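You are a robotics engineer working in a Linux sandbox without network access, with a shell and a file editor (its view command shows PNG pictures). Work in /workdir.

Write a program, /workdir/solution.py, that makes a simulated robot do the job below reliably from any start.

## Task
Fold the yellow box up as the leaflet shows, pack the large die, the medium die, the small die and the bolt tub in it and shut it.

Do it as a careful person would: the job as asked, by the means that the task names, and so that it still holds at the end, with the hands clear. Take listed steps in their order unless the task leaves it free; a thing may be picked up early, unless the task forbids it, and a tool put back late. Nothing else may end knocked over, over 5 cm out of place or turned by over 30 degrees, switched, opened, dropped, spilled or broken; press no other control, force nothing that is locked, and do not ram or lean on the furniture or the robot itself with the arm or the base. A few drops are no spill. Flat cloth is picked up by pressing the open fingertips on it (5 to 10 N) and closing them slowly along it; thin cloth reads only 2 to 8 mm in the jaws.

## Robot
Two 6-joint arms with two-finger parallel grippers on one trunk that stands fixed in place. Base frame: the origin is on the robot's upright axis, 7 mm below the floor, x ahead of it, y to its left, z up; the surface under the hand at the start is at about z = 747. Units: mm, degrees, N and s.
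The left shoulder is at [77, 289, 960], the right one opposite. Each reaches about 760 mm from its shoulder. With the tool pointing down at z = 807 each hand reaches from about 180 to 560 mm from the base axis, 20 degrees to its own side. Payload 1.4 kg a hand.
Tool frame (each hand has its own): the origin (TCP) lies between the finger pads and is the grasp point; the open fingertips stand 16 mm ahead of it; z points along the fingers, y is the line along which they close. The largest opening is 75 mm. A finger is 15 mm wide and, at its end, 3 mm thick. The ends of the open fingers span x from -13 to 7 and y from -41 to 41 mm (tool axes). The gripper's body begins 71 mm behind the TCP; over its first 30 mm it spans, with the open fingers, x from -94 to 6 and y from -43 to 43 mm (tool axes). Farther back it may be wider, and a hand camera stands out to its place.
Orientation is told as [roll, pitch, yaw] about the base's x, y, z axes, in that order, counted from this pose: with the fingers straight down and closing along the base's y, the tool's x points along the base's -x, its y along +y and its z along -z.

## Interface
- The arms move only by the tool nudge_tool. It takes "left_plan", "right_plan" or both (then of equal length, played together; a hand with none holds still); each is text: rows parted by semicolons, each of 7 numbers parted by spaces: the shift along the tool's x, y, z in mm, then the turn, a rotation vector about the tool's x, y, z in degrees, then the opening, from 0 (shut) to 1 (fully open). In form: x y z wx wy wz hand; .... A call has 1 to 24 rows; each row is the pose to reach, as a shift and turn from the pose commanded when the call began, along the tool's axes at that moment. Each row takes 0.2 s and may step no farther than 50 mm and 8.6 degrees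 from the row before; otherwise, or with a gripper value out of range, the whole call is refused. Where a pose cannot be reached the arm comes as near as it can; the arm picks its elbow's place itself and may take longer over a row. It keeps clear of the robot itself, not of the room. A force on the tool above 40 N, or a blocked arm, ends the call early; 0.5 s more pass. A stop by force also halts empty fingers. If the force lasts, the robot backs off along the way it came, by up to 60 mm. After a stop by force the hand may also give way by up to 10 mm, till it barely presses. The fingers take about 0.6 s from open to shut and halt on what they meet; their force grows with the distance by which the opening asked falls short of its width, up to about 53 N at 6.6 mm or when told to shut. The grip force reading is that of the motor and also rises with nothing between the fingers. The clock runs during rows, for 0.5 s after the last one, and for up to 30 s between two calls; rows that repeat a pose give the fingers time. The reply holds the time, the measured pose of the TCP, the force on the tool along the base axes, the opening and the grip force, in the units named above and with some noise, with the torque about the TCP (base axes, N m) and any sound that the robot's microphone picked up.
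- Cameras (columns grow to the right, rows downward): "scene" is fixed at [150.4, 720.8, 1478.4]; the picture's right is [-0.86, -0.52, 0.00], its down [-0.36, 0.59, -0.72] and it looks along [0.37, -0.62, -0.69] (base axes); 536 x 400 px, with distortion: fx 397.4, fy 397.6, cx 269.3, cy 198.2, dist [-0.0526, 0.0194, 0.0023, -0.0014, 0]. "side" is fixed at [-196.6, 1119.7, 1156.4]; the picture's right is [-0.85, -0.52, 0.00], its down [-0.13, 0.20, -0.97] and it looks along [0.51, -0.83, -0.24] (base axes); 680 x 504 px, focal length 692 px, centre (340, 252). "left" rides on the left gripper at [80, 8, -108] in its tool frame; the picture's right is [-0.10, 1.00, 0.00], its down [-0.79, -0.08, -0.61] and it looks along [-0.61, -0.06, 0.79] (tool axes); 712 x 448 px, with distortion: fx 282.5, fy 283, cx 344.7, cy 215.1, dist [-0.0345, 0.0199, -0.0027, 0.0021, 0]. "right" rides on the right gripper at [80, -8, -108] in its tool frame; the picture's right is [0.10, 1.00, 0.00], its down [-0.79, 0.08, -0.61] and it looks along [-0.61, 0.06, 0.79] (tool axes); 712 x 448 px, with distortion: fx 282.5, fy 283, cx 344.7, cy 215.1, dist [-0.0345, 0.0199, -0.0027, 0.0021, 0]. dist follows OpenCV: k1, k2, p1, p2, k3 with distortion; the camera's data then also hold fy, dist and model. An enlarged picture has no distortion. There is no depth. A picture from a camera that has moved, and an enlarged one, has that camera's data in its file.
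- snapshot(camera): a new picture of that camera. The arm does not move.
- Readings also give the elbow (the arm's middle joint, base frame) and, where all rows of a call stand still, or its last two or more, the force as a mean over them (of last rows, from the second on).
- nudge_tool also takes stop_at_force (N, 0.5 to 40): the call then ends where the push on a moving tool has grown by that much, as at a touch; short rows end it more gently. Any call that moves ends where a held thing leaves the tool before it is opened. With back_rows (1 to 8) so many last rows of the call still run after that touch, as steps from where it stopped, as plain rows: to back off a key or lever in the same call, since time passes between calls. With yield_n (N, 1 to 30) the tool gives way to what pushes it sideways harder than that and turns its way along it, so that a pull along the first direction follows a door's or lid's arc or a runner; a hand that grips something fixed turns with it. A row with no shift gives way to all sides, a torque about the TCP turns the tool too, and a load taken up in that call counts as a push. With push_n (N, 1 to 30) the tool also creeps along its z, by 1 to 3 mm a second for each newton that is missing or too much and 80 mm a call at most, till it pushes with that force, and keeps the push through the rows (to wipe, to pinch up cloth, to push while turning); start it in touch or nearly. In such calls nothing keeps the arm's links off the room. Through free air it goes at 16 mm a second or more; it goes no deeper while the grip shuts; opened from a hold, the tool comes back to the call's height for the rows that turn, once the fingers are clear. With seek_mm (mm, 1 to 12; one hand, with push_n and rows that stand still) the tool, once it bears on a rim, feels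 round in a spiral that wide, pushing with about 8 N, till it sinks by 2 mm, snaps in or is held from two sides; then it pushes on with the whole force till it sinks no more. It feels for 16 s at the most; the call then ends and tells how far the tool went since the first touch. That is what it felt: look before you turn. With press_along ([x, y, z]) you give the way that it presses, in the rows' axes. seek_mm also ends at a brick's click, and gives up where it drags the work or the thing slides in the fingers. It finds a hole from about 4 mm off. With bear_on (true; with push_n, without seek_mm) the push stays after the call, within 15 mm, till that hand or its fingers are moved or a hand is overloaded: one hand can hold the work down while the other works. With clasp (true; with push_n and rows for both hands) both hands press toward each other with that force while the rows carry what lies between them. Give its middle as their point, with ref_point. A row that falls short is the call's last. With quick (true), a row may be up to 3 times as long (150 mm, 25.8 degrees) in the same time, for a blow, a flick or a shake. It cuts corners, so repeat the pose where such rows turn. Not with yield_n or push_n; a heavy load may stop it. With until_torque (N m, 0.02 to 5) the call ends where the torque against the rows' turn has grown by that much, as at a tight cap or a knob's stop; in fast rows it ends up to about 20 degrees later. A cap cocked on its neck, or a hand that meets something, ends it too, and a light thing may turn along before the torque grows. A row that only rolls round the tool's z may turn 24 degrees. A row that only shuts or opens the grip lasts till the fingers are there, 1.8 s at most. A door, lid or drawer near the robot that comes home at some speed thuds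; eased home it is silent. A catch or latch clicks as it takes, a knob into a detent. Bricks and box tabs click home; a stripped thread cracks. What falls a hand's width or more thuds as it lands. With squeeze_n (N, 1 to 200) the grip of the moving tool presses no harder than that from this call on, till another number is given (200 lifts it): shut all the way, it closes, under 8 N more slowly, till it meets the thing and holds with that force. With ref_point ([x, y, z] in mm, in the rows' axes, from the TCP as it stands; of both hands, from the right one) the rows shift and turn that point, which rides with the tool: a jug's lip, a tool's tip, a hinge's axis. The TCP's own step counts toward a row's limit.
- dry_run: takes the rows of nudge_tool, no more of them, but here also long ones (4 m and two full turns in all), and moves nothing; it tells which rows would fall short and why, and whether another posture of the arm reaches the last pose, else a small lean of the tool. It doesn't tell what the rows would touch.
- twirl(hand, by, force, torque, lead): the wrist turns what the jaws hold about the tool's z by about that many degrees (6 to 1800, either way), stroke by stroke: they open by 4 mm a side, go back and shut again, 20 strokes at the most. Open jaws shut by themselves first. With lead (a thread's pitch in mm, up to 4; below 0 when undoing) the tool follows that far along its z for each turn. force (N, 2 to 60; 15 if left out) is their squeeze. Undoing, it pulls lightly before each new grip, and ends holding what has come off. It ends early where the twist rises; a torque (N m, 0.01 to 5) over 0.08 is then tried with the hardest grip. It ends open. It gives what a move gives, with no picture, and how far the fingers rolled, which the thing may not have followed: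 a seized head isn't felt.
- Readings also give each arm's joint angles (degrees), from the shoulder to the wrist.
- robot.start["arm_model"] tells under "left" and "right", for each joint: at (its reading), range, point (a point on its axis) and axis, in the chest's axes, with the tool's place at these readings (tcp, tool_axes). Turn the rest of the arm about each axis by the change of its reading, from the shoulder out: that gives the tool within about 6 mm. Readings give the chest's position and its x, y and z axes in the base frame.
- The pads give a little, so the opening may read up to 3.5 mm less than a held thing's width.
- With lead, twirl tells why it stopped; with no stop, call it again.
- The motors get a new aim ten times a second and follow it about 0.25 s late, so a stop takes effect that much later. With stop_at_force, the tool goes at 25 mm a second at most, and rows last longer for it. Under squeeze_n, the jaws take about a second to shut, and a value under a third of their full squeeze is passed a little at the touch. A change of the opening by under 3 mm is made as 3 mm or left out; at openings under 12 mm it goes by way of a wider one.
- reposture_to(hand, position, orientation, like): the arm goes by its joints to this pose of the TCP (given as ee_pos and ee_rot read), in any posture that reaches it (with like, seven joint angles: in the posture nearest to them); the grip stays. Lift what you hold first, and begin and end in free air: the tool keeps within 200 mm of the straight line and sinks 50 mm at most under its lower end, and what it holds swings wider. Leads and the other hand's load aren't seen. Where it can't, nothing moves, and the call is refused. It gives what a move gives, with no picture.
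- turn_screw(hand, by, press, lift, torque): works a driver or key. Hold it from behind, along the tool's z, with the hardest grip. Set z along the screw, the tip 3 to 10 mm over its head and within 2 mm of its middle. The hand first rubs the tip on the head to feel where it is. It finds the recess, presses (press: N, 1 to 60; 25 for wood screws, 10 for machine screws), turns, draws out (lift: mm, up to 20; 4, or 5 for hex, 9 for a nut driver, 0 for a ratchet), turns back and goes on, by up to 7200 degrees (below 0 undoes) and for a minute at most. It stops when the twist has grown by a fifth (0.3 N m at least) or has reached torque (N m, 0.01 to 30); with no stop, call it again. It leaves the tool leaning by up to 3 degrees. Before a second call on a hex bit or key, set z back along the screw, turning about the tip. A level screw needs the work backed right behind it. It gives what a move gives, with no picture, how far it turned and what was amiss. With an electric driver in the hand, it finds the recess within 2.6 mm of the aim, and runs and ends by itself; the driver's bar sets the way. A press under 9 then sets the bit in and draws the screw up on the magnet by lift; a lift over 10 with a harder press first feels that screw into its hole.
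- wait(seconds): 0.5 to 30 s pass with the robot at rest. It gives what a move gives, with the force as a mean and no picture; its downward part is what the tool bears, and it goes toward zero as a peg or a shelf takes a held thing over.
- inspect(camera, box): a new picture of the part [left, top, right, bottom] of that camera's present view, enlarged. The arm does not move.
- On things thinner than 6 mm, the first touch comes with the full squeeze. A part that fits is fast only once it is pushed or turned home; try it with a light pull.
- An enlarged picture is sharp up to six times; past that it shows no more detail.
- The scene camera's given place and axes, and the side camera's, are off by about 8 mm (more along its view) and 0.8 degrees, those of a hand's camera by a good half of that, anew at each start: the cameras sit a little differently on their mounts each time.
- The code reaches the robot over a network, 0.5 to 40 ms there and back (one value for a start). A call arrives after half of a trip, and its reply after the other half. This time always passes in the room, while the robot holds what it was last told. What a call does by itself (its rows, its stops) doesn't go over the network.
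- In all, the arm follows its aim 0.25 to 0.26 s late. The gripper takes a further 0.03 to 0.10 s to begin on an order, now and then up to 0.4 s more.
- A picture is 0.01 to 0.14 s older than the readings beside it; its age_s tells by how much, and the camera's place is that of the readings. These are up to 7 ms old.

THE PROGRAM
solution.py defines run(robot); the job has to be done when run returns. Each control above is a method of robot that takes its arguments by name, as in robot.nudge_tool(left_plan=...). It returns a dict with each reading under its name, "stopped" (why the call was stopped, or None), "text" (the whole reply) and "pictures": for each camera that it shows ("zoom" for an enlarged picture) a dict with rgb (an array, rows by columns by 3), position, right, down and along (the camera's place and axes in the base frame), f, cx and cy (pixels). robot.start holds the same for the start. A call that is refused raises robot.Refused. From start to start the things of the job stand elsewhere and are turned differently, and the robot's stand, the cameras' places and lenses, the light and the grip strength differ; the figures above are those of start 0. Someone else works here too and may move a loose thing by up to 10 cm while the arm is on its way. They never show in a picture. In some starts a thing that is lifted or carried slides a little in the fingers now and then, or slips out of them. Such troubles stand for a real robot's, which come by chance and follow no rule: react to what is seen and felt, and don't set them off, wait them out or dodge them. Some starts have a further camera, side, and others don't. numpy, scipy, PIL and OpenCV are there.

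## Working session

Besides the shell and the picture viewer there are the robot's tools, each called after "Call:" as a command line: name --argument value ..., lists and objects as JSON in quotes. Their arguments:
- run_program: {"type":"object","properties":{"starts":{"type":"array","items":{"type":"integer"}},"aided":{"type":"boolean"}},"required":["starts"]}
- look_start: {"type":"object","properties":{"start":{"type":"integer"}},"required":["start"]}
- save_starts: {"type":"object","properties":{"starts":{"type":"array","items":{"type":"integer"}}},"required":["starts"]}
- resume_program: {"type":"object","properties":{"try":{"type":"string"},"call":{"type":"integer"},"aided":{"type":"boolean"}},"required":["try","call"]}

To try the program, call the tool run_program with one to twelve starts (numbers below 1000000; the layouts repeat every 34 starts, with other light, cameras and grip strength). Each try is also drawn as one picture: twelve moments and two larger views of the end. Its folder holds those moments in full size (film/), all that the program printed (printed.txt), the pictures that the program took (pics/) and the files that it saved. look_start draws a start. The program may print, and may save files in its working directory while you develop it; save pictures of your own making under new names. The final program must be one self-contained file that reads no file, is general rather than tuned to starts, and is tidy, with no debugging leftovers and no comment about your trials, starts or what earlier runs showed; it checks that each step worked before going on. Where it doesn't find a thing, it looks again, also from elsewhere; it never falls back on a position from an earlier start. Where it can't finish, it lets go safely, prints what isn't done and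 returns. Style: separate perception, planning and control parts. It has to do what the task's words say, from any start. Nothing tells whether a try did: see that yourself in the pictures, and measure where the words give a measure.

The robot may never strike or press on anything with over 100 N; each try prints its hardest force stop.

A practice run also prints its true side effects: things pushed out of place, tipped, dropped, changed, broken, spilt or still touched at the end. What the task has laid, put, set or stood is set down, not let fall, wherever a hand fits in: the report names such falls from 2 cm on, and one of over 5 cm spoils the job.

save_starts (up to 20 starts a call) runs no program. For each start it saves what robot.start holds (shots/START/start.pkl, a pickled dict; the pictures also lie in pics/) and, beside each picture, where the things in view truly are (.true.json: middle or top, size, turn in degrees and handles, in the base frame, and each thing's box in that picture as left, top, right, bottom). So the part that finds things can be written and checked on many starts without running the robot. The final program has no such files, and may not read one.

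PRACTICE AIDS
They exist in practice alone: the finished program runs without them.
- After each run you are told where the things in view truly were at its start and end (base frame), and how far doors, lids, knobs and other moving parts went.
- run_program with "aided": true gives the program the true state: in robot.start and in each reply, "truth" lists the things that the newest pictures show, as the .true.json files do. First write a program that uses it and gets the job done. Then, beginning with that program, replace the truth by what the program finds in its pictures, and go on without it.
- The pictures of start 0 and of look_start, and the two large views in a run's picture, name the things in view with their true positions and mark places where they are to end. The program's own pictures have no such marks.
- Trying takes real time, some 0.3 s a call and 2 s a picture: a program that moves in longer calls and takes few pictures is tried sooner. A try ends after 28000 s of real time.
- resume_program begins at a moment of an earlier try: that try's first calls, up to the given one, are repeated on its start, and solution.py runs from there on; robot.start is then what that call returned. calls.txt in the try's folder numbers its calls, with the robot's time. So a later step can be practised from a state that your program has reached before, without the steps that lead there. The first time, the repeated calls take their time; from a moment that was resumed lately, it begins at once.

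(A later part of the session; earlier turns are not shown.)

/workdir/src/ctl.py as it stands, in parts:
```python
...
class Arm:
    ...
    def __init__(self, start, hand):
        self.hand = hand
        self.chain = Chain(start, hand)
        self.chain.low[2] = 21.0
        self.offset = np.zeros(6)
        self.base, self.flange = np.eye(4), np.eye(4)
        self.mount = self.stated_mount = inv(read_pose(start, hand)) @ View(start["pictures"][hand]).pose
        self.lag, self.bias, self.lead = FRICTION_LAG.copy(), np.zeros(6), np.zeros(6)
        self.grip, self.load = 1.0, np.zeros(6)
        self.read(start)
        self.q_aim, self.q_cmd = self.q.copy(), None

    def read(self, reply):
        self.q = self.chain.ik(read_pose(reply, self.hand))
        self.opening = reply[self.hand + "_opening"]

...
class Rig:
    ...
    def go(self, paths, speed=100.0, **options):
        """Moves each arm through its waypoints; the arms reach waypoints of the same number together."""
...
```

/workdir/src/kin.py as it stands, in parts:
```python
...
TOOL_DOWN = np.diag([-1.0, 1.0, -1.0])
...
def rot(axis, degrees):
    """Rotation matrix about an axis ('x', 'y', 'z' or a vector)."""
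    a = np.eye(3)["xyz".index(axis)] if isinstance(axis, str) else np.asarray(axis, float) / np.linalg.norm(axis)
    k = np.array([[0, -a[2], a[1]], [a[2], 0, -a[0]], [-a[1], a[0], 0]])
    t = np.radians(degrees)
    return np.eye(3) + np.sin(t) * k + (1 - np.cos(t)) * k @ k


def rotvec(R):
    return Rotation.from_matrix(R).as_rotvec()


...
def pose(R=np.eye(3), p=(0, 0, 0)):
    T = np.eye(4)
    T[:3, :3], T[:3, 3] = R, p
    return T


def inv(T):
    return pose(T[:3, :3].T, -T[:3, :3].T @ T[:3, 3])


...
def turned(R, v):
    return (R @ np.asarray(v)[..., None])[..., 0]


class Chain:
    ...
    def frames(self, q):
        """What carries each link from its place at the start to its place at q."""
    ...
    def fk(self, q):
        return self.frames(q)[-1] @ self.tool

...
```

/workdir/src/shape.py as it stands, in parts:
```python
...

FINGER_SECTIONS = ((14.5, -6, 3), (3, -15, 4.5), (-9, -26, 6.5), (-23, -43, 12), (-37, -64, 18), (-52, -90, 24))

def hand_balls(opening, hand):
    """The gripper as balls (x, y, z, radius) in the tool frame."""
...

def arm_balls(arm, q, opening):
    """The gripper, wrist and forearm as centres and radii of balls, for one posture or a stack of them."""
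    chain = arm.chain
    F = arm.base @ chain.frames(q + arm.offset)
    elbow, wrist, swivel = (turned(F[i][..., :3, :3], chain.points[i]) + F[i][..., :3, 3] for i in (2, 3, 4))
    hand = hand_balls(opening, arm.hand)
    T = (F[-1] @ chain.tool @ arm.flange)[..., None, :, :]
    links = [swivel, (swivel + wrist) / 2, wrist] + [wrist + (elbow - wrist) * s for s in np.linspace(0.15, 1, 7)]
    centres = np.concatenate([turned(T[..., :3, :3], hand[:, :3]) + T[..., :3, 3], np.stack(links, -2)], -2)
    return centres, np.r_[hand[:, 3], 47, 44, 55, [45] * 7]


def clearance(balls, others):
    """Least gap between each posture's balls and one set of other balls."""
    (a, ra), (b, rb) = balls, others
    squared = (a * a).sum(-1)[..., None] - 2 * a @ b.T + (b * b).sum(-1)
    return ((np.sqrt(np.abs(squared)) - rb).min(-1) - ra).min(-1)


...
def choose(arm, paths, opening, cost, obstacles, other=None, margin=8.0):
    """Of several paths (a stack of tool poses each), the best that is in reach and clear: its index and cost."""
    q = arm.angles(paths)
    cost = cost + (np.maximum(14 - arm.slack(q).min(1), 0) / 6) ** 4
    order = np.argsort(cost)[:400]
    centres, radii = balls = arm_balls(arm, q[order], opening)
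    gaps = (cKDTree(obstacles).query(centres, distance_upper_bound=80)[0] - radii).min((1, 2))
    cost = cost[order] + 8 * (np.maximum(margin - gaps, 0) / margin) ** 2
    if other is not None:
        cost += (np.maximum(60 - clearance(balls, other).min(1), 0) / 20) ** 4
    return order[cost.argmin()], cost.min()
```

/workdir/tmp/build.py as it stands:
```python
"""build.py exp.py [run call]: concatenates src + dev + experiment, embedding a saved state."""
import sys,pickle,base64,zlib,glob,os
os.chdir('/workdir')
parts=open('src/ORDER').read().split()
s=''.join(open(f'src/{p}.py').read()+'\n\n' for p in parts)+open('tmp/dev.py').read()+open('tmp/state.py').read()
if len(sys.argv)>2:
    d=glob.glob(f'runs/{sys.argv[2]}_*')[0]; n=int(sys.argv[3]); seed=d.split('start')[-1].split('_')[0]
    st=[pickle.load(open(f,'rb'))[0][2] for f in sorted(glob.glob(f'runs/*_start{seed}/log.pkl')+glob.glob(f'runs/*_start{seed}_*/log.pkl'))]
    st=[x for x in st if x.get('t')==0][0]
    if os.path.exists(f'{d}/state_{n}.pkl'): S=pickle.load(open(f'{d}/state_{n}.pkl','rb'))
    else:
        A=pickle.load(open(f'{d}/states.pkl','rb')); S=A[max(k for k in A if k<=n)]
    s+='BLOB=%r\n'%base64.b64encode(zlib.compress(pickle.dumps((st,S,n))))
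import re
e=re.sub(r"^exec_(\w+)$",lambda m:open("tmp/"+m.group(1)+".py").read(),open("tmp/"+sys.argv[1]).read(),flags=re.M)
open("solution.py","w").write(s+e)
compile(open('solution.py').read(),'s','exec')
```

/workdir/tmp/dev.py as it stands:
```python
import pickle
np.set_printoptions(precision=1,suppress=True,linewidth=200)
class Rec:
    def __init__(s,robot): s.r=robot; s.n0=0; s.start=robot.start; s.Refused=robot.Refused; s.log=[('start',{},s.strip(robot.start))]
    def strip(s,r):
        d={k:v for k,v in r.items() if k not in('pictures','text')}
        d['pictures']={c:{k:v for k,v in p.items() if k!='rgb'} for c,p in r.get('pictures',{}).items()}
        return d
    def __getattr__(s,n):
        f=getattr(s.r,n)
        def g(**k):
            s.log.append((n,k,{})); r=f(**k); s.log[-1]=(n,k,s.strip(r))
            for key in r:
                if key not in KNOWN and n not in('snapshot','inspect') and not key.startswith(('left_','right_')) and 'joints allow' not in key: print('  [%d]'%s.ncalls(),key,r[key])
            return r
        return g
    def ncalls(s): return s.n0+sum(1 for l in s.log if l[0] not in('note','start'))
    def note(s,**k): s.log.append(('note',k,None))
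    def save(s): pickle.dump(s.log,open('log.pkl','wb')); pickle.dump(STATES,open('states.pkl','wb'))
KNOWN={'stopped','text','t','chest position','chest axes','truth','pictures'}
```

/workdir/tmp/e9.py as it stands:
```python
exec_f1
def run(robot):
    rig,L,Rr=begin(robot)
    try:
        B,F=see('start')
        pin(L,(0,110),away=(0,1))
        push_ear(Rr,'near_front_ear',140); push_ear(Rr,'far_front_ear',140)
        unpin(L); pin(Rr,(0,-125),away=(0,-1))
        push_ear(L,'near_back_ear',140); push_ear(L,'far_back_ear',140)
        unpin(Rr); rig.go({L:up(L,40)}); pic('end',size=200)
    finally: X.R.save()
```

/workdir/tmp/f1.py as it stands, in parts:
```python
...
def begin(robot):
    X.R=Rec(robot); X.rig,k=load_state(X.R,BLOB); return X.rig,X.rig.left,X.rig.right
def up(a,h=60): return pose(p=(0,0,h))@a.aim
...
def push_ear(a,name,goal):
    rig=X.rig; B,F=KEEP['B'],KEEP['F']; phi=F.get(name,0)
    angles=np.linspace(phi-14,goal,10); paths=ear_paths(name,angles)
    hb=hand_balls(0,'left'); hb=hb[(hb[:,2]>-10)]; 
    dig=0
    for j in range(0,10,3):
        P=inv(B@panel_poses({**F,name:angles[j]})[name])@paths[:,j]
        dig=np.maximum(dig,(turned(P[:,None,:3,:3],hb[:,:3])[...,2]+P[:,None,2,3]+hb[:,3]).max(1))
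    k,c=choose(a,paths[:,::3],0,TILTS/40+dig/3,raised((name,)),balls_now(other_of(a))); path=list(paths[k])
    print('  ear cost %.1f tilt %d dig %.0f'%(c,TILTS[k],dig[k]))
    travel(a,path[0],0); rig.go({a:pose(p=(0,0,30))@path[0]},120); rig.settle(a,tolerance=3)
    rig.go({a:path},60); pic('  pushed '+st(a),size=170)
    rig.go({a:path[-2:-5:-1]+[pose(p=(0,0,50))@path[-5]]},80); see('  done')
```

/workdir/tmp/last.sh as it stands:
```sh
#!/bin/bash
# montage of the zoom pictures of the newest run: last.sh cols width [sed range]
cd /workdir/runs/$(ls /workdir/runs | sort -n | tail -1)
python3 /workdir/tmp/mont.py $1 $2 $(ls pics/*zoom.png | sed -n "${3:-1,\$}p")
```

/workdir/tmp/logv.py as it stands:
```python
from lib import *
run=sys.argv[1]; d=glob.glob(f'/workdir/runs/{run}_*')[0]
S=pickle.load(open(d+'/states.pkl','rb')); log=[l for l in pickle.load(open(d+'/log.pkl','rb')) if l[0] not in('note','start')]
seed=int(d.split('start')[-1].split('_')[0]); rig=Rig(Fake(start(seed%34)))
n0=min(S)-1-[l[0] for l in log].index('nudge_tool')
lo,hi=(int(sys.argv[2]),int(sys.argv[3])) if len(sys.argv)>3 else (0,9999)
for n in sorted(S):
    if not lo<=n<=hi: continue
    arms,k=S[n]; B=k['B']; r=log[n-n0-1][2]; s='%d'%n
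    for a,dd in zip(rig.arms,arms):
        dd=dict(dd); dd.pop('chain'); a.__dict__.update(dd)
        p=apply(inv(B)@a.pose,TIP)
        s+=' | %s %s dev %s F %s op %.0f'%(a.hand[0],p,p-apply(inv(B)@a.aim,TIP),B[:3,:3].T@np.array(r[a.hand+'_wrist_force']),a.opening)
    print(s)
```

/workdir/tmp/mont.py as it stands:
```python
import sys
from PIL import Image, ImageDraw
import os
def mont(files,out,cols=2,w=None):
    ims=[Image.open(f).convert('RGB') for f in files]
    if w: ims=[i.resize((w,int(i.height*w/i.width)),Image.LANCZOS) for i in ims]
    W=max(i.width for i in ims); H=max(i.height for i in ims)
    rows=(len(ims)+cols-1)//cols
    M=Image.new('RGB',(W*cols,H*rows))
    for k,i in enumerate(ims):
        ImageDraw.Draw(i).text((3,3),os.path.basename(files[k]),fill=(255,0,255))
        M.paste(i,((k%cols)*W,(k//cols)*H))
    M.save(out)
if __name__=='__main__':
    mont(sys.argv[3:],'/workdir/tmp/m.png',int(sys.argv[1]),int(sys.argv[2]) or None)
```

Call:
resume_program --try "040_start10" --call 167 --aided true

```text
start 10: the program crashed; ended at 253 s after 8 calls; force stops 0; side effects: die box back is still touched; picture: runs/041_start10/film.png
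truly, at the start (base frame, mm): yellow box middle [433.0, 79.0, 733.0], turned 8.0 degrees; large die middle [606.0, -165.0, 748.0], turned -45.0 degrees; yellow box inside top [433.0, 81.0, 734.0], turned 8.0 degrees; medium die middle [403.0, -212.0, 746.0], turned 47.0 degrees; small die middle [490.0, -215.0, 745.0], turned 85.0 degrees; bolt tub middle [366.0, -135.0, 747.0], turned 47.0 degrees; yellow box left side middle [324.0, 64.0, 733.0], turned to 0.0 degrees (shut 90.0, open 0.0); yellow box left front ear middle [337.0, -32.0, 733.0], turned to -0.0 degrees (shut 90.0, open 0.0); yellow box left back ear middle [311.0, 159.0, 733.0], turned to 0.0 degrees (shut 90.0, open 0.0); yellow box front wall middle [446.0, -15.0, 733.0], turned to -0.0 degrees (shut 90.0, open 0.0); yellow box wall top middle [450.0, -43.0, 733.0], turned to -0.0 degrees (shut 90.0, open 0.0); yellow box back wall middle [420.0, 174.0, 733.0], turned to -0.0 degrees (shut 90.0, open 0.0); yellow box inner wall middle [454.0, -69.0, 733.0], turned to 0.0 degrees (shut 90.0, open 0.0); yellow box left lid wing middle [309.0, 253.0, 733.0], turned to 0.0 degrees (shut 90.0, open 0.0); yellow box lid middle [408.0, 264.0, 733.0], turned to -0.0 degrees (shut 90.0, open 0.0); yellow box right side middle [543.0, 94.0, 733.0], turned to 0.0 degrees (shut 90.0, open 0.0)
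truly, at the end (base frame, mm): yellow box middle [339.0, 103.0, 733.0], turned 6.0 degrees; large die middle [606.0, -165.0, 748.0], turned -45.0 degrees; yellow box inside top [339.0, 105.0, 734.0], turned 6.0 degrees; medium die middle [403.0, -212.0, 746.0], turned 47.0 degrees; small die middle [490.0, -215.0, 745.0], turned 85.0 degrees; bolt tub middle [366.0, -135.0, 747.0], turned 47.0 degrees; yellow box back wall middle [329.0, 198.0, 733.0], turned to -0.0 degrees (shut 90.0, open 0.0); yellow box lid middle [319.0, 288.0, 733.0], turned to 0.1 degrees (shut 90.0, open 0.0); yellow box right back ear middle [421.0, 208.0, 756.0], turned to 0.0 degrees (shut 90.0, open 0.0); yellow box left back ear middle [236.0, 188.0, 756.0], turned to -0.4 degrees (shut 90.0, open 0.0); yellow box left front ear middle [257.0, -4.0, 756.0], turned to -0.4 degrees (shut 90.0, open 0.0); yellow box right lid wing middle [418.0, 302.0, 733.0], turned to 0.3 degrees (shut 90.0, open 0.0); yellow box left lid wing middle [219.0, 280.0, 733.0], turned to 0.1 degrees (shut 90.0, open 0.0); yellow box right side middle [431.0, 113.0, 756.0], turned to 74.3 degrees (shut 90.0, open 0.0); yellow box left side middle [247.0, 93.0, 756.0], turned to 74.7 degrees (shut 90.0, open 0.0); yellow box lid flap middle [310.0, 374.0, 733.0], turned to 0.0 degrees (shut 90.0, open 0.0)
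truly, parts that move: yellow box left side turns from 90 (shut) to 0 (open) degrees: 0 at the start, 0 to 137.6 on the way, 74.7 at the end; yellow box left front ear turns from 90 (shut) to 0 (open) degrees: -0 at the start, -6.1 to -0 on the way, -0.4 at the end; yellow box left back ear turns from 90 (shut) to 0 (open) degrees: 0 at the start, -6.1 to 0 on the way, -0.4 at the end; yellow box front wall turns from 90 (shut) to 0 (open) degrees: -0 at the start, -0 to 0.2 on the way, 0 at the end; yellow box wall top turns from 90 (shut) to 0 (open) degrees: -0 at the start, -0 to -0 on the way, -0 at the end; yellow box back wall turns from 90 (shut) to 0 (open) degrees: -0 at the start, -0 to -0 on the way, -0 at the end; yellow box inner wall turns from 90 (shut) to 0 (open) degrees: 0 at the start, 0 to 0 on the way, -0 at the end; yellow box left lid wing turns from 90 (shut) to 0 (open) degrees: 0 at the start, 0 to 0.1 on the way, 0.1 at the end
start #168 box 331 99 yaw 5.7 tilt 0 ns=75 fs=74
  pin cost -0.9 tilt 40 l tip [ -6.4 111.6   3.2] dev [-6.4  1.6 -3.7] op 0.0 ff 43 F [ 0.1  2.1 24.5]
  ear cost 2.2 tilt 40 dig 4
Traceback (most recent call last):
  File "solution.py", line 935, in run
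    push_ear(Rr,'near_front_ear',140); push_ear(Rr,'far_front_ear',140)
    ~~~~~~~~^^^^^^^^^^^^^^^^^^^^^^^^^
  File "solution.py", line 926, in push_ear
    travel(a,path[0],0); rig.go({a:pose(p=(0,0,30))@path[0]},120); rig.settle(a,tolerance=3)
    ~~~~~~^^^^^^^^^^^^^
  File "solution.py", line 895, in travel
    if not a.anchored: rig.anchor(a,q1)
           ^^^^^^^^^^
AttributeError: 'Arm' object has no attribute 'anchored'
```

```bash
cd /workdir; sed -i 's/self.q_aim, self.q_cmd = self.q.copy(), None/self.q_aim, self.q_cmd, self.anchored = self.q.copy(), None, False/' src/ctl.py; cd tmp; sed -i 's#TILTS/40+dig/3#TILTS/30+dig/12#' f1.py; python3 build.py e9.py 040 167
```

```text
(no output)
```

Call:
resume_program --try "040_start10" --call 167 --aided true

```text
start 10: the program crashed; ended at 255 s after 10 calls; force stops 0; side effects: die box back is still touched; picture: runs/042_start10/film.png
truly, at the start (base frame, mm): yellow box middle [433.0, 79.0, 733.0], turned 8.0 degrees; large die middle [606.0, -165.0, 748.0], turned -45.0 degrees; yellow box inside top [433.0, 81.0, 734.0], turned 8.0 degrees; medium die middle [403.0, -212.0, 746.0], turned 47.0 degrees; small die middle [490.0, -215.0, 745.0], turned 85.0 degrees; bolt tub middle [366.0, -135.0, 747.0], turned 47.0 degrees; yellow box left side middle [324.0, 64.0, 733.0], turned to 0.0 degrees (shut 90.0, open 0.0); yellow box left front ear middle [337.0, -32.0, 733.0], turned to -0.0 degrees (shut 90.0, open 0.0); yellow box left back ear middle [311.0, 159.0, 733.0], turned to 0.0 degrees (shut 90.0, open 0.0); yellow box front wall middle [446.0, -15.0, 733.0], turned to -0.0 degrees (shut 90.0, open 0.0); yellow box wall top middle [450.0, -43.0, 733.0], turned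 to -0.0 degrees (shut 90.0, open 0.0); yellow box back wall middle [420.0, 174.0, 733.0], turned to -0.0 degrees (shut 90.0, open 0.0); yellow box inner wall middle [454.0, -69.0, 733.0], turned to 0.0 degrees (shut 90.0, open 0.0); yellow box left lid wing middle [309.0, 253.0, 733.0], turned to 0.0 degrees (shut 90.0, open 0.0); yellow box lid middle [408.0, 264.0, 733.0], turned to -0.0 degrees (shut 90.0, open 0.0); yellow box right side middle [543.0, 94.0, 733.0], turned to 0.0 degrees (shut 90.0, open 0.0)
truly, at the end (base frame, mm): yellow box middle [339.0, 103.0, 733.0], turned 6.0 degrees; large die middle [606.0, -165.0, 748.0], turned -45.0 degrees; yellow box inside top [339.0, 105.0, 734.0], turned 6.0 degrees; medium die middle [403.0, -212.0, 746.0], turned 47.0 degrees; small die middle [490.0, -215.0, 745.0], turned 85.0 degrees; bolt tub middle [366.0, -135.0, 747.0], turned 47.0 degrees; yellow box back wall middle [329.0, 198.0, 733.0], turned to -0.0 degrees (shut 90.0, open 0.0); yellow box lid middle [319.0, 288.0, 733.0], turned to 0.1 degrees (shut 90.0, open 0.0); yellow box left front ear middle [257.0, -4.0, 756.0], turned to -0.4 degrees (shut 90.0, open 0.0); yellow box right back ear middle [421.0, 208.0, 756.0], turned to 0.0 degrees (shut 90.0, open 0.0); yellow box left back ear middle [236.0, 188.0, 756.0], turned to -0.4 degrees (shut 90.0, open 0.0); yellow box left lid wing middle [219.0, 280.0, 733.0], turned to 0.1 degrees (shut 90.0, open 0.0); yellow box right lid wing middle [418.0, 302.0, 733.0], turned to 0.3 degrees (shut 90.0, open 0.0); yellow box left side middle [247.0, 93.0, 756.0], turned to 74.7 degrees (shut 90.0, open 0.0); yellow box front wall middle [349.0, 8.0, 733.0], turned to 0.0 degrees (shut 90.0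, open 0.0); yellow box wall top middle [352.0, -19.0, 733.0], turned to -0.0 degrees (shut 90.0, open 0.0)
truly, parts that move: yellow box left side turns from 90 (shut) to 0 (open) degrees: 0 at the start, 0 to 74.7 on the way, 74.7 at the end; yellow box left front ear turns from 90 (shut) to 0 (open) degrees: -0 at the start, -0.4 to -0 on the way, -0.4 at the end; yellow box left back ear turns from 90 (shut) to 0 (open) degrees: 0 at the start, -0.4 to 0 on the way, -0.4 at the end; yellow box front wall turns from 90 (shut) to 0 (open) degrees: -0 at the start, -0 to -0 on the way, 0 at the end; yellow box wall top turns from 90 (shut) to 0 (open) degrees: -0 at the start, -0 to -0 on the way, -0 at the end; yellow box back wall turns from 90 (shut) to 0 (open) degrees: -0 at the start, -0 to -0 on the way, -0 at the end; yellow box inner wall turns from 90 (shut) to 0 (open) degrees: 0 at the start, 0 to 0 on the way, -0 at the end; yellow box left lid wing turns from 90 (shut) to 0 (open) degrees: 0 at the start, 0 to 0.1 on the way, 0.1 at the end
start #168 box 331 99 yaw 5.7 tilt 0 ns=75 fs=74
  pin cost -0.9 tilt 40 l tip [ -6.8 111.6   3.1] dev [-6.8  1.6 -3.7] op 0.0 ff 43 F [-0.6  1.9 24.9]
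  ear cost 0.7 tilt 0 dig 8
  [177] right hand out of reach, approached as far as the arm can row 2 (row 2: the arm would meet the robot's body; short by 9.0 mm and 0.0 degrees)
Traceback (most recent call last):
  File "solution.py", line 935, in run
    push_ear(Rr,'near_front_ear',140); push_ear(Rr,'far_front_ear',140)
    ~~~~~~~~^^^^^^^^^^^^^^^^^^^^^^^^^
  File "solution.py", line 926, in push_ear
    travel(a,path[0],0); rig.go({a:pose(p=(0,0,30))@path[0]},120); rig.settle(a,tolerance=3)
                         ~~~~~~^^^^^^^^^^^^^^^^^^^^^^^^^^^^^^^^^^
  File "solution.py", line 610, in go
    return self.play(targets, **options)
           ~~~~~~~~~^^^^^^^^^^^^^^^^^^^^
  File "solution.py", line 613, in play
    return self.send({arm: [(arm.command(q, load), grip) for q, grip, load in steps] for arm, steps in targets.items()}, **options)
           ~~~~~~~~~^^^^^^^^^^^^^^^^^^^^^^^^^^^^^^^^^^^^^^^^^^^^^^^^^^^^^^^^^^^^^^^^^^^^^^^^^^^^^^^^^^^^^^^^^^^^^^^^^^^^^^^^^^^^^^^
  File "solution.py", line 716, in _send2
    r=_send(self,*a,**k)
  File "solution.py", line 586, in send
    raise Unreachable(stopped + str(short))
<run_path>.Unreachable: ["right hand out of reach, approached as far as the arm can: row 2 (row 2: the arm would meet the robot's body; short by 9.0 mm and 0.0 degrees)"]
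```

```bash
cd /workdir/tmp; cat > e10.py <<'E'
exec_f1
def run(robot):
    rig,L,Rr=begin(robot); a=Rr
    O=a.chain.fk(a.q_cmd)
    for y,z,h in [(-20,760,0),(-20,790,0),(-20,820,0),(-20,850,0),(-20,880,0),(-20,920,0),(-20,760,-60),(-20,790,-60),(-20,820,-60),(-20,760,150),(-20,790,150),(-20,820,150),(-100,790,0),(-100,790,90),(-500,790,0),(-600,790,0)]:
        rows=[]
        for x in (330,100):
            D=inv(O)@pose(rot('z',h)@TOOL_DOWN,(x,y,z)); rows.append(' '.join('%.2f'%v for v in [*D[:3,3],*np.degrees(rotvec(D[:3,:3])),0]))
        r=robot.dry_run(right_plan=';'.join(rows)); print(y,z,h,r['text'][:230].replace('\n',' '))
E
python3 build.py e10.py 040 167
```

```text
(no output)
```

Call:
resume_program --try "040_start10" --call 167

```text
start 10: the program ran to its end; ended at 239 s after 16 calls; force stops 0; side effects: none; picture: runs/043_start10/film.png
truly, at the start (base frame, mm): yellow box middle [433.0, 79.0, 733.0], turned 8.0 degrees; large die middle [606.0, -165.0, 748.0], turned -45.0 degrees; yellow box inside top [433.0, 81.0, 734.0], turned 8.0 degrees; medium die middle [403.0, -212.0, 746.0], turned 47.0 degrees; small die middle [490.0, -215.0, 745.0], turned 85.0 degrees; bolt tub middle [366.0, -135.0, 747.0], turned 47.0 degrees; yellow box left side middle [324.0, 64.0, 733.0], turned to 0.0 degrees (shut 90.0, open 0.0); yellow box left front ear middle [337.0, -32.0, 733.0], turned to -0.0 degrees (shut 90.0, open 0.0); yellow box left back ear middle [311.0, 159.0, 733.0], turned to 0.0 degrees (shut 90.0, open 0.0); yellow box front wall middle [446.0, -15.0, 733.0], turned to -0.0 degrees (shut 90.0, open 0.0); yellow box wall top middle [450.0, -43.0, 733.0], turned to -0.0 degrees (shut 90.0, open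 0.0); yellow box back wall middle [420.0, 174.0, 733.0], turned to -0.0 degrees (shut 90.0, open 0.0); yellow box inner wall middle [454.0, -69.0, 733.0], turned to 0.0 degrees (shut 90.0, open 0.0); yellow box left lid wing middle [309.0, 253.0, 733.0], turned to 0.0 degrees (shut 90.0, open 0.0); yellow box lid middle [408.0, 264.0, 733.0], turned to -0.0 degrees (shut 90.0, open 0.0); yellow box right side middle [543.0, 94.0, 733.0], turned to 0.0 degrees (shut 90.0, open 0.0)
truly, at the end (base frame, mm): yellow box middle [339.0, 103.0, 733.0], turned 6.0 degrees; large die middle [606.0, -165.0, 748.0], turned -45.0 degrees; yellow box inside top [339.0, 105.0, 734.0], turned 6.0 degrees; medium die middle [403.0, -212.0, 746.0], turned 47.0 degrees; small die middle [490.0, -215.0, 745.0], turned 85.0 degrees; bolt tub middle [366.0, -135.0, 747.0], turned 47.0 degrees; yellow box left side middle [247.0, 93.0, 756.0], turned to 74.7 degrees (shut 90.0, open 0.0); yellow box right side middle [431.0, 113.0, 756.0], turned to 74.3 degrees (shut 90.0, open 0.0); yellow box left front ear middle [257.0, -4.0, 756.0], turned to -0.4 degrees (shut 90.0, open 0.0); yellow box left back ear middle [236.0, 188.0, 756.0], turned to -0.4 degrees (shut 90.0, open 0.0); yellow box front wall middle [349.0, 8.0, 733.0], turned to 0.0 degrees (shut 90.0, open 0.0); yellow box back wall middle [329.0, 198.0, 733.0], turned to 0.0 degrees (shut 90.0, open 0.0); yellow box wall top middle [352.0, -19.0, 733.0], turned to -0.0 degrees (shut 90.0, open 0.0); yellow box right front ear middle [442.0, 16.0, 756.0], turned to 0.0 degrees (shut 90.0, open 0.0); yellow box right back ear middle [421.0, 208.0, 756.0], turned to 0.0 degrees (shut 90.0, open 0.0); yellow box inner wall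 middle [355.0, -46.0, 733.0], turned to -0.0 degrees (shut 90.0, open 0.0)
truly, parts that move: yellow box left side turns from 90 (shut) to 0 (open) degrees: 0 at the start, 0 to 74.7 on the way, 74.7 at the end; yellow box left front ear turns from 90 (shut) to 0 (open) degrees: -0 at the start, -0.4 to -0 on the way, -0.4 at the end; yellow box left back ear turns from 90 (shut) to 0 (open) degrees: 0 at the start, -0.4 to 0 on the way, -0.4 at the end; yellow box front wall turns from 90 (shut) to 0 (open) degrees: -0 at the start, -0 to -0 on the way, 0 at the end; yellow box wall top turns from 90 (shut) to 0 (open) degrees: -0 at the start, -0 to -0 on the way, -0 at the end; yellow box back wall turns from 90 (shut) to 0 (open) degrees: -0 at the start, -0 to -0 on the way, 0 at the end; yellow box inner wall turns from 90 (shut) to 0 (open) degrees: 0 at the start, 0 to 0 on the way, -0 at the end; yellow box left lid wing turns from 90 (shut) to 0 (open) degrees: 0 at the start, 0 to 0 on the way, 0 at the end
and would fall short: row 1, 2 (row 1: the arm would meet the other arm; short by 48.0 mm and 2.0 degrees; no clear posture reaches the last pose from here)
-20 790 0 right hand would fall short: row 1, 2 (row 1: the arm would meet the other arm; short by 52.0 mm and 2.0 degrees; no clear posture reaches the last pose from here)
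-20 820 0 right hand would fall short: row 1, 2 (row 1: the arm would meet the other arm; short by 49.0 mm and 2.0 degrees; no clear posture reaches the last pose from here)
-20 850 0 right hand would fall short: row 1, 2 (row 1: the arm would meet the other arm; short by 48.0 mm and 2.0 degrees; no clear posture reaches the last pose from here)
-20 880 0 right hand would fall short: row 1, 2 (row 1: the arm would meet the other arm; short by 47.0 mm and 2.0 degrees; another posture of the arm reaches the last pose)
-20 920 0 right hand would fall short: row 1, 2 (row 1: the arm would meet the other arm; short by 43.0 mm and 2.0 degrees; another posture of the arm reaches the last pose)
-20 760 -60 right hand would fall short: row 2 (row 2: the arm would meet the other arm; short by 210.0 mm and 0.0 degrees; no clear posture reaches the last pose from here)
-20 790 -60 right hand would fall short: row 2 (row 2: the arm would meet the other arm; short by 211.0 mm and 0.0 degrees; no clear posture reaches the last pose from here)
-20 820 -60 right hand would fall short: row 1, 2 (row 1: the arm would meet the other arm; short by 27.0 mm and 6.0 degrees; no clear posture reaches the last pose from here)
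-20 760 150 right hand would fall short: row 1, 2 (row 1: the arm would meet the other arm; short by 87.0 mm and 36.0 degrees; no clear posture reaches the last pose from here)
-20 790 150 right hand would fall short: row 1, 2 (row 1: the arm would meet the other arm; short by 117.0 mm and 50.0 degrees; no clear posture reaches the last pose from here)
-20 820 150 right hand would fall short: row 1, 2 (row 1: the arm would meet the other arm; short by 117.0 mm and 52.0 degrees; no clear posture reaches the last pose from here)
-100 790 0 right hand would fall short: row 2 (row 2: the arm would meet the robot's body; short by 76.0 mm and 0.0 degrees; no clear posture reaches the last pose from here)
-100 790 90 right hand would fall short: row 1, 2 (row 1: the arm would meet the other arm; short by 3.0 mm and 1.0 degrees; no clear posture reaches the last pose from here)
-500 790 0 every row is in reach
-600 790 0 every row is in reach
```

```bash
cd /workdir/tmp; python3 - <<'E'
s=open('e10.py').read()
s=s.replace("    O=a.chain","    rig.go({L:[up(L,50),pose(TOOL_DOWN,(350,450,950))]},200)\n    O=a.chain").replace("r['text'][:230].replace('\\n',' ')","re.findall(r'meet the (.*?);.*?by (.*?) mm',r['text'])").replace(",(-500,790,0),(-600,790,0)",",(-20,790,60),(-20,790,90),(-20,850,90),(-20,950,90),(-20,950,0),(-20,1000,0),(50,790,0),(50,790,60),(50,790,120)")
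open('e10.py','w').write(s)
E
python3 build.py e10.py 040 167
```

```text
(no output)
```

Call:
resume_program --try "040_start10" --call 167

```text
start 10: the program ran to its end; ended at 243 s after 24 calls; force stops 0; side effects: none; picture: runs/044_start10/film.png
truly, at the start (base frame, mm): yellow box middle [433.0, 79.0, 733.0], turned 8.0 degrees; large die middle [606.0, -165.0, 748.0], turned -45.0 degrees; yellow box inside top [433.0, 81.0, 734.0], turned 8.0 degrees; medium die middle [403.0, -212.0, 746.0], turned 47.0 degrees; small die middle [490.0, -215.0, 745.0], turned 85.0 degrees; bolt tub middle [366.0, -135.0, 747.0], turned 47.0 degrees; yellow box left side middle [324.0, 64.0, 733.0], turned to 0.0 degrees (shut 90.0, open 0.0); yellow box left front ear middle [337.0, -32.0, 733.0], turned to -0.0 degrees (shut 90.0, open 0.0); yellow box left back ear middle [311.0, 159.0, 733.0], turned to 0.0 degrees (shut 90.0, open 0.0); yellow box front wall middle [446.0, -15.0, 733.0], turned to -0.0 degrees (shut 90.0, open 0.0); yellow box wall top middle [450.0, -43.0, 733.0], turned to -0.0 degrees (shut 90.0, open 0.0); yellow box back wall middle [420.0, 174.0, 733.0], turned to -0.0 degrees (shut 90.0, open 0.0); yellow box inner wall middle [454.0, -69.0, 733.0], turned to 0.0 degrees (shut 90.0, open 0.0); yellow box left lid wing middle [309.0, 253.0, 733.0], turned to 0.0 degrees (shut 90.0, open 0.0); yellow box lid middle [408.0, 264.0, 733.0], turned to -0.0 degrees (shut 90.0, open 0.0); yellow box right side middle [543.0, 94.0, 733.0], turned to 0.0 degrees (shut 90.0, open 0.0)
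truly, at the end (base frame, mm): yellow box middle [339.0, 103.0, 733.0], turned 6.0 degrees; large die middle [606.0, -165.0, 748.0], turned -45.0 degrees; yellow box inside top [339.0, 105.0, 734.0], turned 6.0 degrees; medium die middle [403.0, -212.0, 746.0], turned 47.0 degrees; small die middle [490.0, -215.0, 745.0], turned 85.0 degrees; bolt tub middle [366.0, -135.0, 747.0], turned 47.0 degrees; yellow box lid flap middle [310.0, 374.0, 733.0], turned to 0.0 degrees (shut 90.0, open 0.0); yellow box right lid wing middle [418.0, 302.0, 733.0], turned to 0.3 degrees (shut 90.0, open 0.0); yellow box lid middle [319.0, 288.0, 733.0], turned to -0.0 degrees (shut 90.0, open 0.0); caddy middle [451.0, 637.0, 744.0], turned -90.0 degrees; yellow box left lid wing middle [219.0, 280.0, 733.0], turned to 0.1 degrees (shut 90.0, open 0.0); yellow box right back ear middle [421.0, 208.0, 756.0], turned to 0.0 degrees (shut 90.0, open 0.0); yellow box inner wall middle [355.0, -46.0, 733.0], turned to -0.0 degrees (shut 90.0, open 0.0); yellow box back wall middle [329.0, 198.0, 733.0], turned to 0.0 degrees (shut 90.0, open 0.0); yellow box wall top middle [352.0, -19.0, 733.0], turned to -0.0 degrees (shut 90.0, open 0.0); yellow box left back ear middle [236.0, 188.0, 756.0], turned to -0.4 degrees (shut 90.0, open 0.0)
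truly, parts that move: yellow box left side turns from 90 (shut) to 0 (open) degrees: 0 at the start, 0 to 74.7 on the way, 74.7 at the end; yellow box left front ear turns from 90 (shut) to 0 (open) degrees: -0 at the start, -0.4 to -0 on the way, -0.4 at the end; yellow box left back ear turns from 90 (shut) to 0 (open) degrees: 0 at the start, -0.4 to 0 on the way, -0.4 at the end; yellow box front wall turns from 90 (shut) to 0 (open) degrees: -0 at the start, -0 to -0 on the way, 0 at the end; yellow box wall top turns from 90 (shut) to 0 (open) degrees: -0 at the start, -0 to -0 on the way, -0 at the end; yellow box back wall turns from 90 (shut) to 0 (open) degrees: -0 at the start, -0 to -0 on the way, 0 at the end; yellow box inner wall turns from 90 (shut) to 0 (open) degrees: 0 at the start, 0 to 0 on the way, -0 at the end; yellow box left lid wing turns from 90 (shut) to 0 (open) degrees: 0 at the start, 0 to 0.1 on the way, 0.1 at the end
-20 760 0 [("robot's body", '75.0')]
-20 790 0 [("robot's body", '75.0')]
-20 820 0 [("robot's body", '75.0')]
-20 850 0 [("robot's body", '73.0')]
-20 880 0 []
-20 920 0 []
-20 760 -60 [("robot's body", '124.0')]
-20 790 -60 [("robot's body", '122.0')]
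-20 820 -60 [("robot's body", '118.0')]
-20 760 150 [("robot's body", '180.0')]
-20 790 150 [("robot's body", '178.0')]
-20 820 150 [("robot's body", '142.0')]
-100 790 0 [("robot's body", '76.0')]
-100 790 90 [("robot's body", '131.0')]
-20 790 60 [("robot's body", '123.0')]
-20 790 90 [("robot's body", '129.0')]
-20 850 90 [("robot's body", '111.0')]
-20 950 90 []
-20 950 0 []
-20 1000 0 []
50 790 0 [("robot's body", '75.0')]
50 790 60 [("robot's body", '122.0')]
50 790 120 [("robot's body", '165.0')]
```

```bash
cd /workdir; python3 - <<'E'
s=open('src/shape.py').read()
a=s.index('def arm_balls');b=s.index('def clearance')
s=s[:a]+'''def arm_balls(arm, q, opening, T=None):
    """Centres and radii of the balls of gripper, wrist and forearm, by the motor angles; T is the true tool pose."""
    chain = arm.chain
    F = chain.frames(q)
    elbow, wrist, swivel = (turned(F[i][..., :3, :3], chain.points[i]) + F[i][..., :3, 3] for i in (2, 3, 4))
    hand = hand_balls(opening, arm.hand)
    T = (F[-1] @ chain.tool if T is None else T)[..., None, :, :]
    links = [swivel, (swivel + wrist) / 2, wrist] + [wrist + (elbow - wrist) * s for s in np.linspace(0.15, 1, 7)]
    centres = np.concatenate([turned(T[..., :3, :3], hand[:, :3]) + T[..., :3, 3], np.stack(links, -2)], -2)
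    return centres, np.r_[hand[:, 3], 47, 44, 55, [45] * 7]


def trunk_clearance(balls):
    centres, radii = balls
    return (np.maximum(centres[..., 0] - TRUNK_FRONT, centres[..., 2] - TRUNK_TOP) - radii).min(-1)


'''+s[b:]
s=s.replace('FINGER_SECTIONS =','TRUNK_FRONT, TRUNK_TOP = 183.0, 858.0\nFINGER_SECTIONS =')
a=s.index('    centres, radii = balls = arm_balls');b=s.index('    if other is not None')
s=s[:a]+'''    centres, radii = arm_balls(arm, q[order], opening, paths[order])
    gaps = (cKDTree(obstacles).query(centres, distance_upper_bound=80)[0] - radii).min((1, 2))
    cost = cost[order] + 8 * (np.maximum(margin - gaps, 0) / margin) ** 2
    balls = arm_balls(arm, q[order], opening)
    cost += (np.maximum(24 - trunk_clearance(balls).min(1), 0) / 10) ** 4
'''+s[b:]
open('src/shape.py','w').write(s)
E
cd tmp; python3 build.py e9.py 040 167
```

```text
(no output)
```

Call:
resume_program --try "040_start10" --call 167 --aided true

```text
start 10: the program ran to its end; ended at 320 s after 50 calls; force stops 0; side effects: none; picture: runs/045_start10/film.png
truly, at the start (base frame, mm): yellow box middle [433.0, 79.0, 733.0], turned 8.0 degrees; large die middle [606.0, -165.0, 748.0], turned -45.0 degrees; yellow box inside top [433.0, 81.0, 734.0], turned 8.0 degrees; medium die middle [403.0, -212.0, 746.0], turned 47.0 degrees; small die middle [490.0, -215.0, 745.0], turned 85.0 degrees; bolt tub middle [366.0, -135.0, 747.0], turned 47.0 degrees; yellow box left side middle [324.0, 64.0, 733.0], turned to 0.0 degrees (shut 90.0, open 0.0); yellow box left front ear middle [337.0, -32.0, 733.0], turned to -0.0 degrees (shut 90.0, open 0.0); yellow box left back ear middle [311.0, 159.0, 733.0], turned to 0.0 degrees (shut 90.0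, open 0.0); yellow box front wall middle [446.0, -15.0, 733.0], turned to -0.0 degrees (shut 90.0, open 0.0); yellow box wall top middle [450.0, -43.0, 733.0], turned to -0.0 degrees (shut 90.0, open 0.0); yellow box back wall middle [420.0, 174.0, 733.0], turned to -0.0 degrees (shut 90.0, open 0.0); yellow box inner wall middle [454.0, -69.0, 733.0], turned to 0.0 degrees (shut 90.0, open 0.0); yellow box left lid wing middle [309.0, 253.0, 733.0], turned to 0.0 degrees (shut 90.0, open 0.0); yellow box lid middle [408.0, 264.0, 733.0], turned to -0.0 degrees (shut 90.0, open 0.0); yellow box right side middle [543.0, 94.0, 733.0], turned to 0.0 degrees (shut 90.0, open 0.0)
truly, at the end (base frame, mm): yellow box middle [339.0, 103.0, 733.0], turned 6.0 degrees; large die middle [606.0, -165.0, 748.0], turned -45.0 degrees; yellow box inside top [339.0, 104.0, 734.0], turned 6.0 degrees; medium die middle [403.0, -212.0, 746.0], turned 47.0 degrees; small die middle [490.0, -215.0, 745.0], turned 85.0 degrees; bolt tub middle [366.0, -135.0, 747.0], turned 47.0 degrees; yellow box inner wall middle [355.0, -47.0, 733.0], turned to 0.7 degrees (shut 90.0, open 0.0); yellow box wall top middle [352.0, -20.0, 733.0], turned to -0.2 degrees (shut 90.0, open 0.0); yellow box right back ear middle [400.0, 189.0, 763.0], turned to 65.3 degrees (shut 90.0, open 0.0); yellow box front wall middle [349.0, 7.0, 733.0], turned to 0.0 degrees (shut 90.0, open 0.0); yellow box left front ear middle [278.0, 15.0, 765.0], turned to 65.4 degrees (shut 90.0, open 0.0); yellow box right front ear middle [443.0, 16.0, 756.0], turned to -1.3 degrees (shut 90.0, open 0.0); yellow box right side middle [432.0, 113.0, 756.0], turned to 73.7 degrees (shut 90.0, open 0.0); yellow box back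 wall middle [329.0, 198.0, 733.0], turned to -0.0 degrees (shut 90.0, open 0.0); yellow box right lid wing middle [418.0, 302.0, 733.0], turned to 0.3 degrees (shut 90.0, open 0.0); yellow box left back ear middle [259.0, 173.0, 764.0], turned to 68.4 degrees (shut 90.0, open 0.0)
truly, parts that move: yellow box left side turns from 90 (shut) to 0 (open) degrees: 0 at the start, 0 to 84.2 on the way, 68.6 at the end; yellow box left front ear turns from 90 (shut) to 0 (open) degrees: -0 at the start, -0.4 to 131.9 on the way, 65.4 at the end; yellow box left back ear turns from 90 (shut) to 0 (open) degrees: 0 at the start, -0.4 to 136 on the way, 68.4 at the end; yellow box front wall turns from 90 (shut) to 0 (open) degrees: -0 at the start, -0.1 to 0.6 on the way, 0 at the end; yellow box wall top turns from 90 (shut) to 0 (open) degrees: -0 at the start, -0.3 to -0 on the way, -0.2 at the end; yellow box back wall turns from 90 (shut) to 0 (open) degrees: -0 at the start, -0.7 to -0 on the way, -0 at the end; yellow box inner wall turns from 90 (shut) to 0 (open) degrees: 0 at the start, 0 to 0.7 on the way, 0.7 at the end; yellow box left lid wing turns from 90 (shut) to 0 (open) degrees: 0 at the start, 0 to 0.1 on the way, 0.1 at the end
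start #168 box 331 99 yaw 5.7 tilt 0 ns=75 fs=74
  pin cost -0.9 tilt 40 l tip [ -6.2 111.6   3.1] dev [-6.2  1.6 -3.8] op 0.0 ff 43 F [-0.3  2.2 24.9]
  ear cost 1.2 tilt 0 dig 14
  pushed r tip [-66.6 -52.3  36.6] dev [ -2.4 -10.2  -2.1] op 0.0 ff 44 F [-4.  -6.2  0.4] #180 box 331 99 yaw 5.8 tilt 0 nfe=132 ns=84 fs=74
  done #182 box 331 99 yaw 5.8 tilt 0 nfe=66 ns=73 fs=74
  ear cost 0.4 tilt 0 dig 4
  pushed r tip [ 66.6 -37.6  39.8] dev [1.2 3.8 1.3] op 0.0 ff 43 F [-8.1 -6.9  0.2] #190 box 331 98 yaw 5.8 tilt 0 nfe=66 ns=73 fs=58
  done #192 box 331 98 yaw 5.8 tilt 0 nfe=66 ns=73 fs=58
  pin cost -0.9 tilt 40 r tip [  -8.  -126.6   -0.8] dev [-8.  -1.6 -5.7] op 0.0 ff 44 F [-0.2 -0.3 22.9]
  ear cost 1.6 tilt 10 dig 14
  pushed l tip [-71.2  47.6  39.6] dev [-5.4  6.   0.5] op 0.0 ff 43 F [-2.5  3.3  3. ] #204 box 331 99 yaw 5.8 tilt 0 nfe=66 nbe=136 ns=71 fs=58
  done #206 box 331 99 yaw 5.8 tilt 0 nfe=66 nbe=68 ns=69 fs=58
  ear cost 0.5 tilt 0 dig 6
  pushed l tip [64.6 59.3 46. ] dev [-9.6 15.5  1.4] op 0.0 ff 43 F [-5.   4.6  1.1] #212 box 331 98 yaw 5.8 tilt 1 nfe=65 nbe=68 ns=69 fs=79 fbe=130
  done #214 box 331 98 yaw 5.8 tilt 0 nfe=65 nbe=68 ns=69 fs=74 fbe=65
end #217 box 331 98 yaw 5.8 tilt 0 nfe=65 nbe=68 ns=69 fs=74 fbe=65
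```

```bash
cd /workdir/tmp; ./last.sh 3 500; python3 logv.py 045 183 191 | cut -d'|' -f1,3
```

```text
183 | r [-58.  -90.8 107.7] dev [ 2.3 -3.  -2.3] F [-0.7  1.1 -1.8] op 0
184 | r [ 107.9 -112.3   85.8] dev [12.4  1.8 -2.3] F [-6.3 -3.4 -0.5] op 0
185 | r [ 105.5 -114.9   46. ] dev [ -8.8 -10.7  -8.8] F [ 9.2  6.5 -1.3] op 0
186 | r [ 119.4 -104.1   52.5] dev [ 5.1  0.1 -2.4] F [ 9.7  4.4 -0.7] op 0
187 | r [ 117.7 -103.1   51.6] dev [ 3.4  1.1 -3.3] F [0.3 1.9 0.2] op 0
188 | r [ 113.  -105.6   54.5] dev [-1.4 -1.4 -0.3] F [-9.  -3.2 -1.5] op 0
189 | r [ 66.6 -37.6  39.8] dev [1.2 3.8 1.3] F [-8.1 -6.9  0.2] op 0
191 | r [ 57.3 -89.7  82.4] dev [-3.6 -0.5 -7.5] F [-0.3  0.2 -2.8] op 0
```

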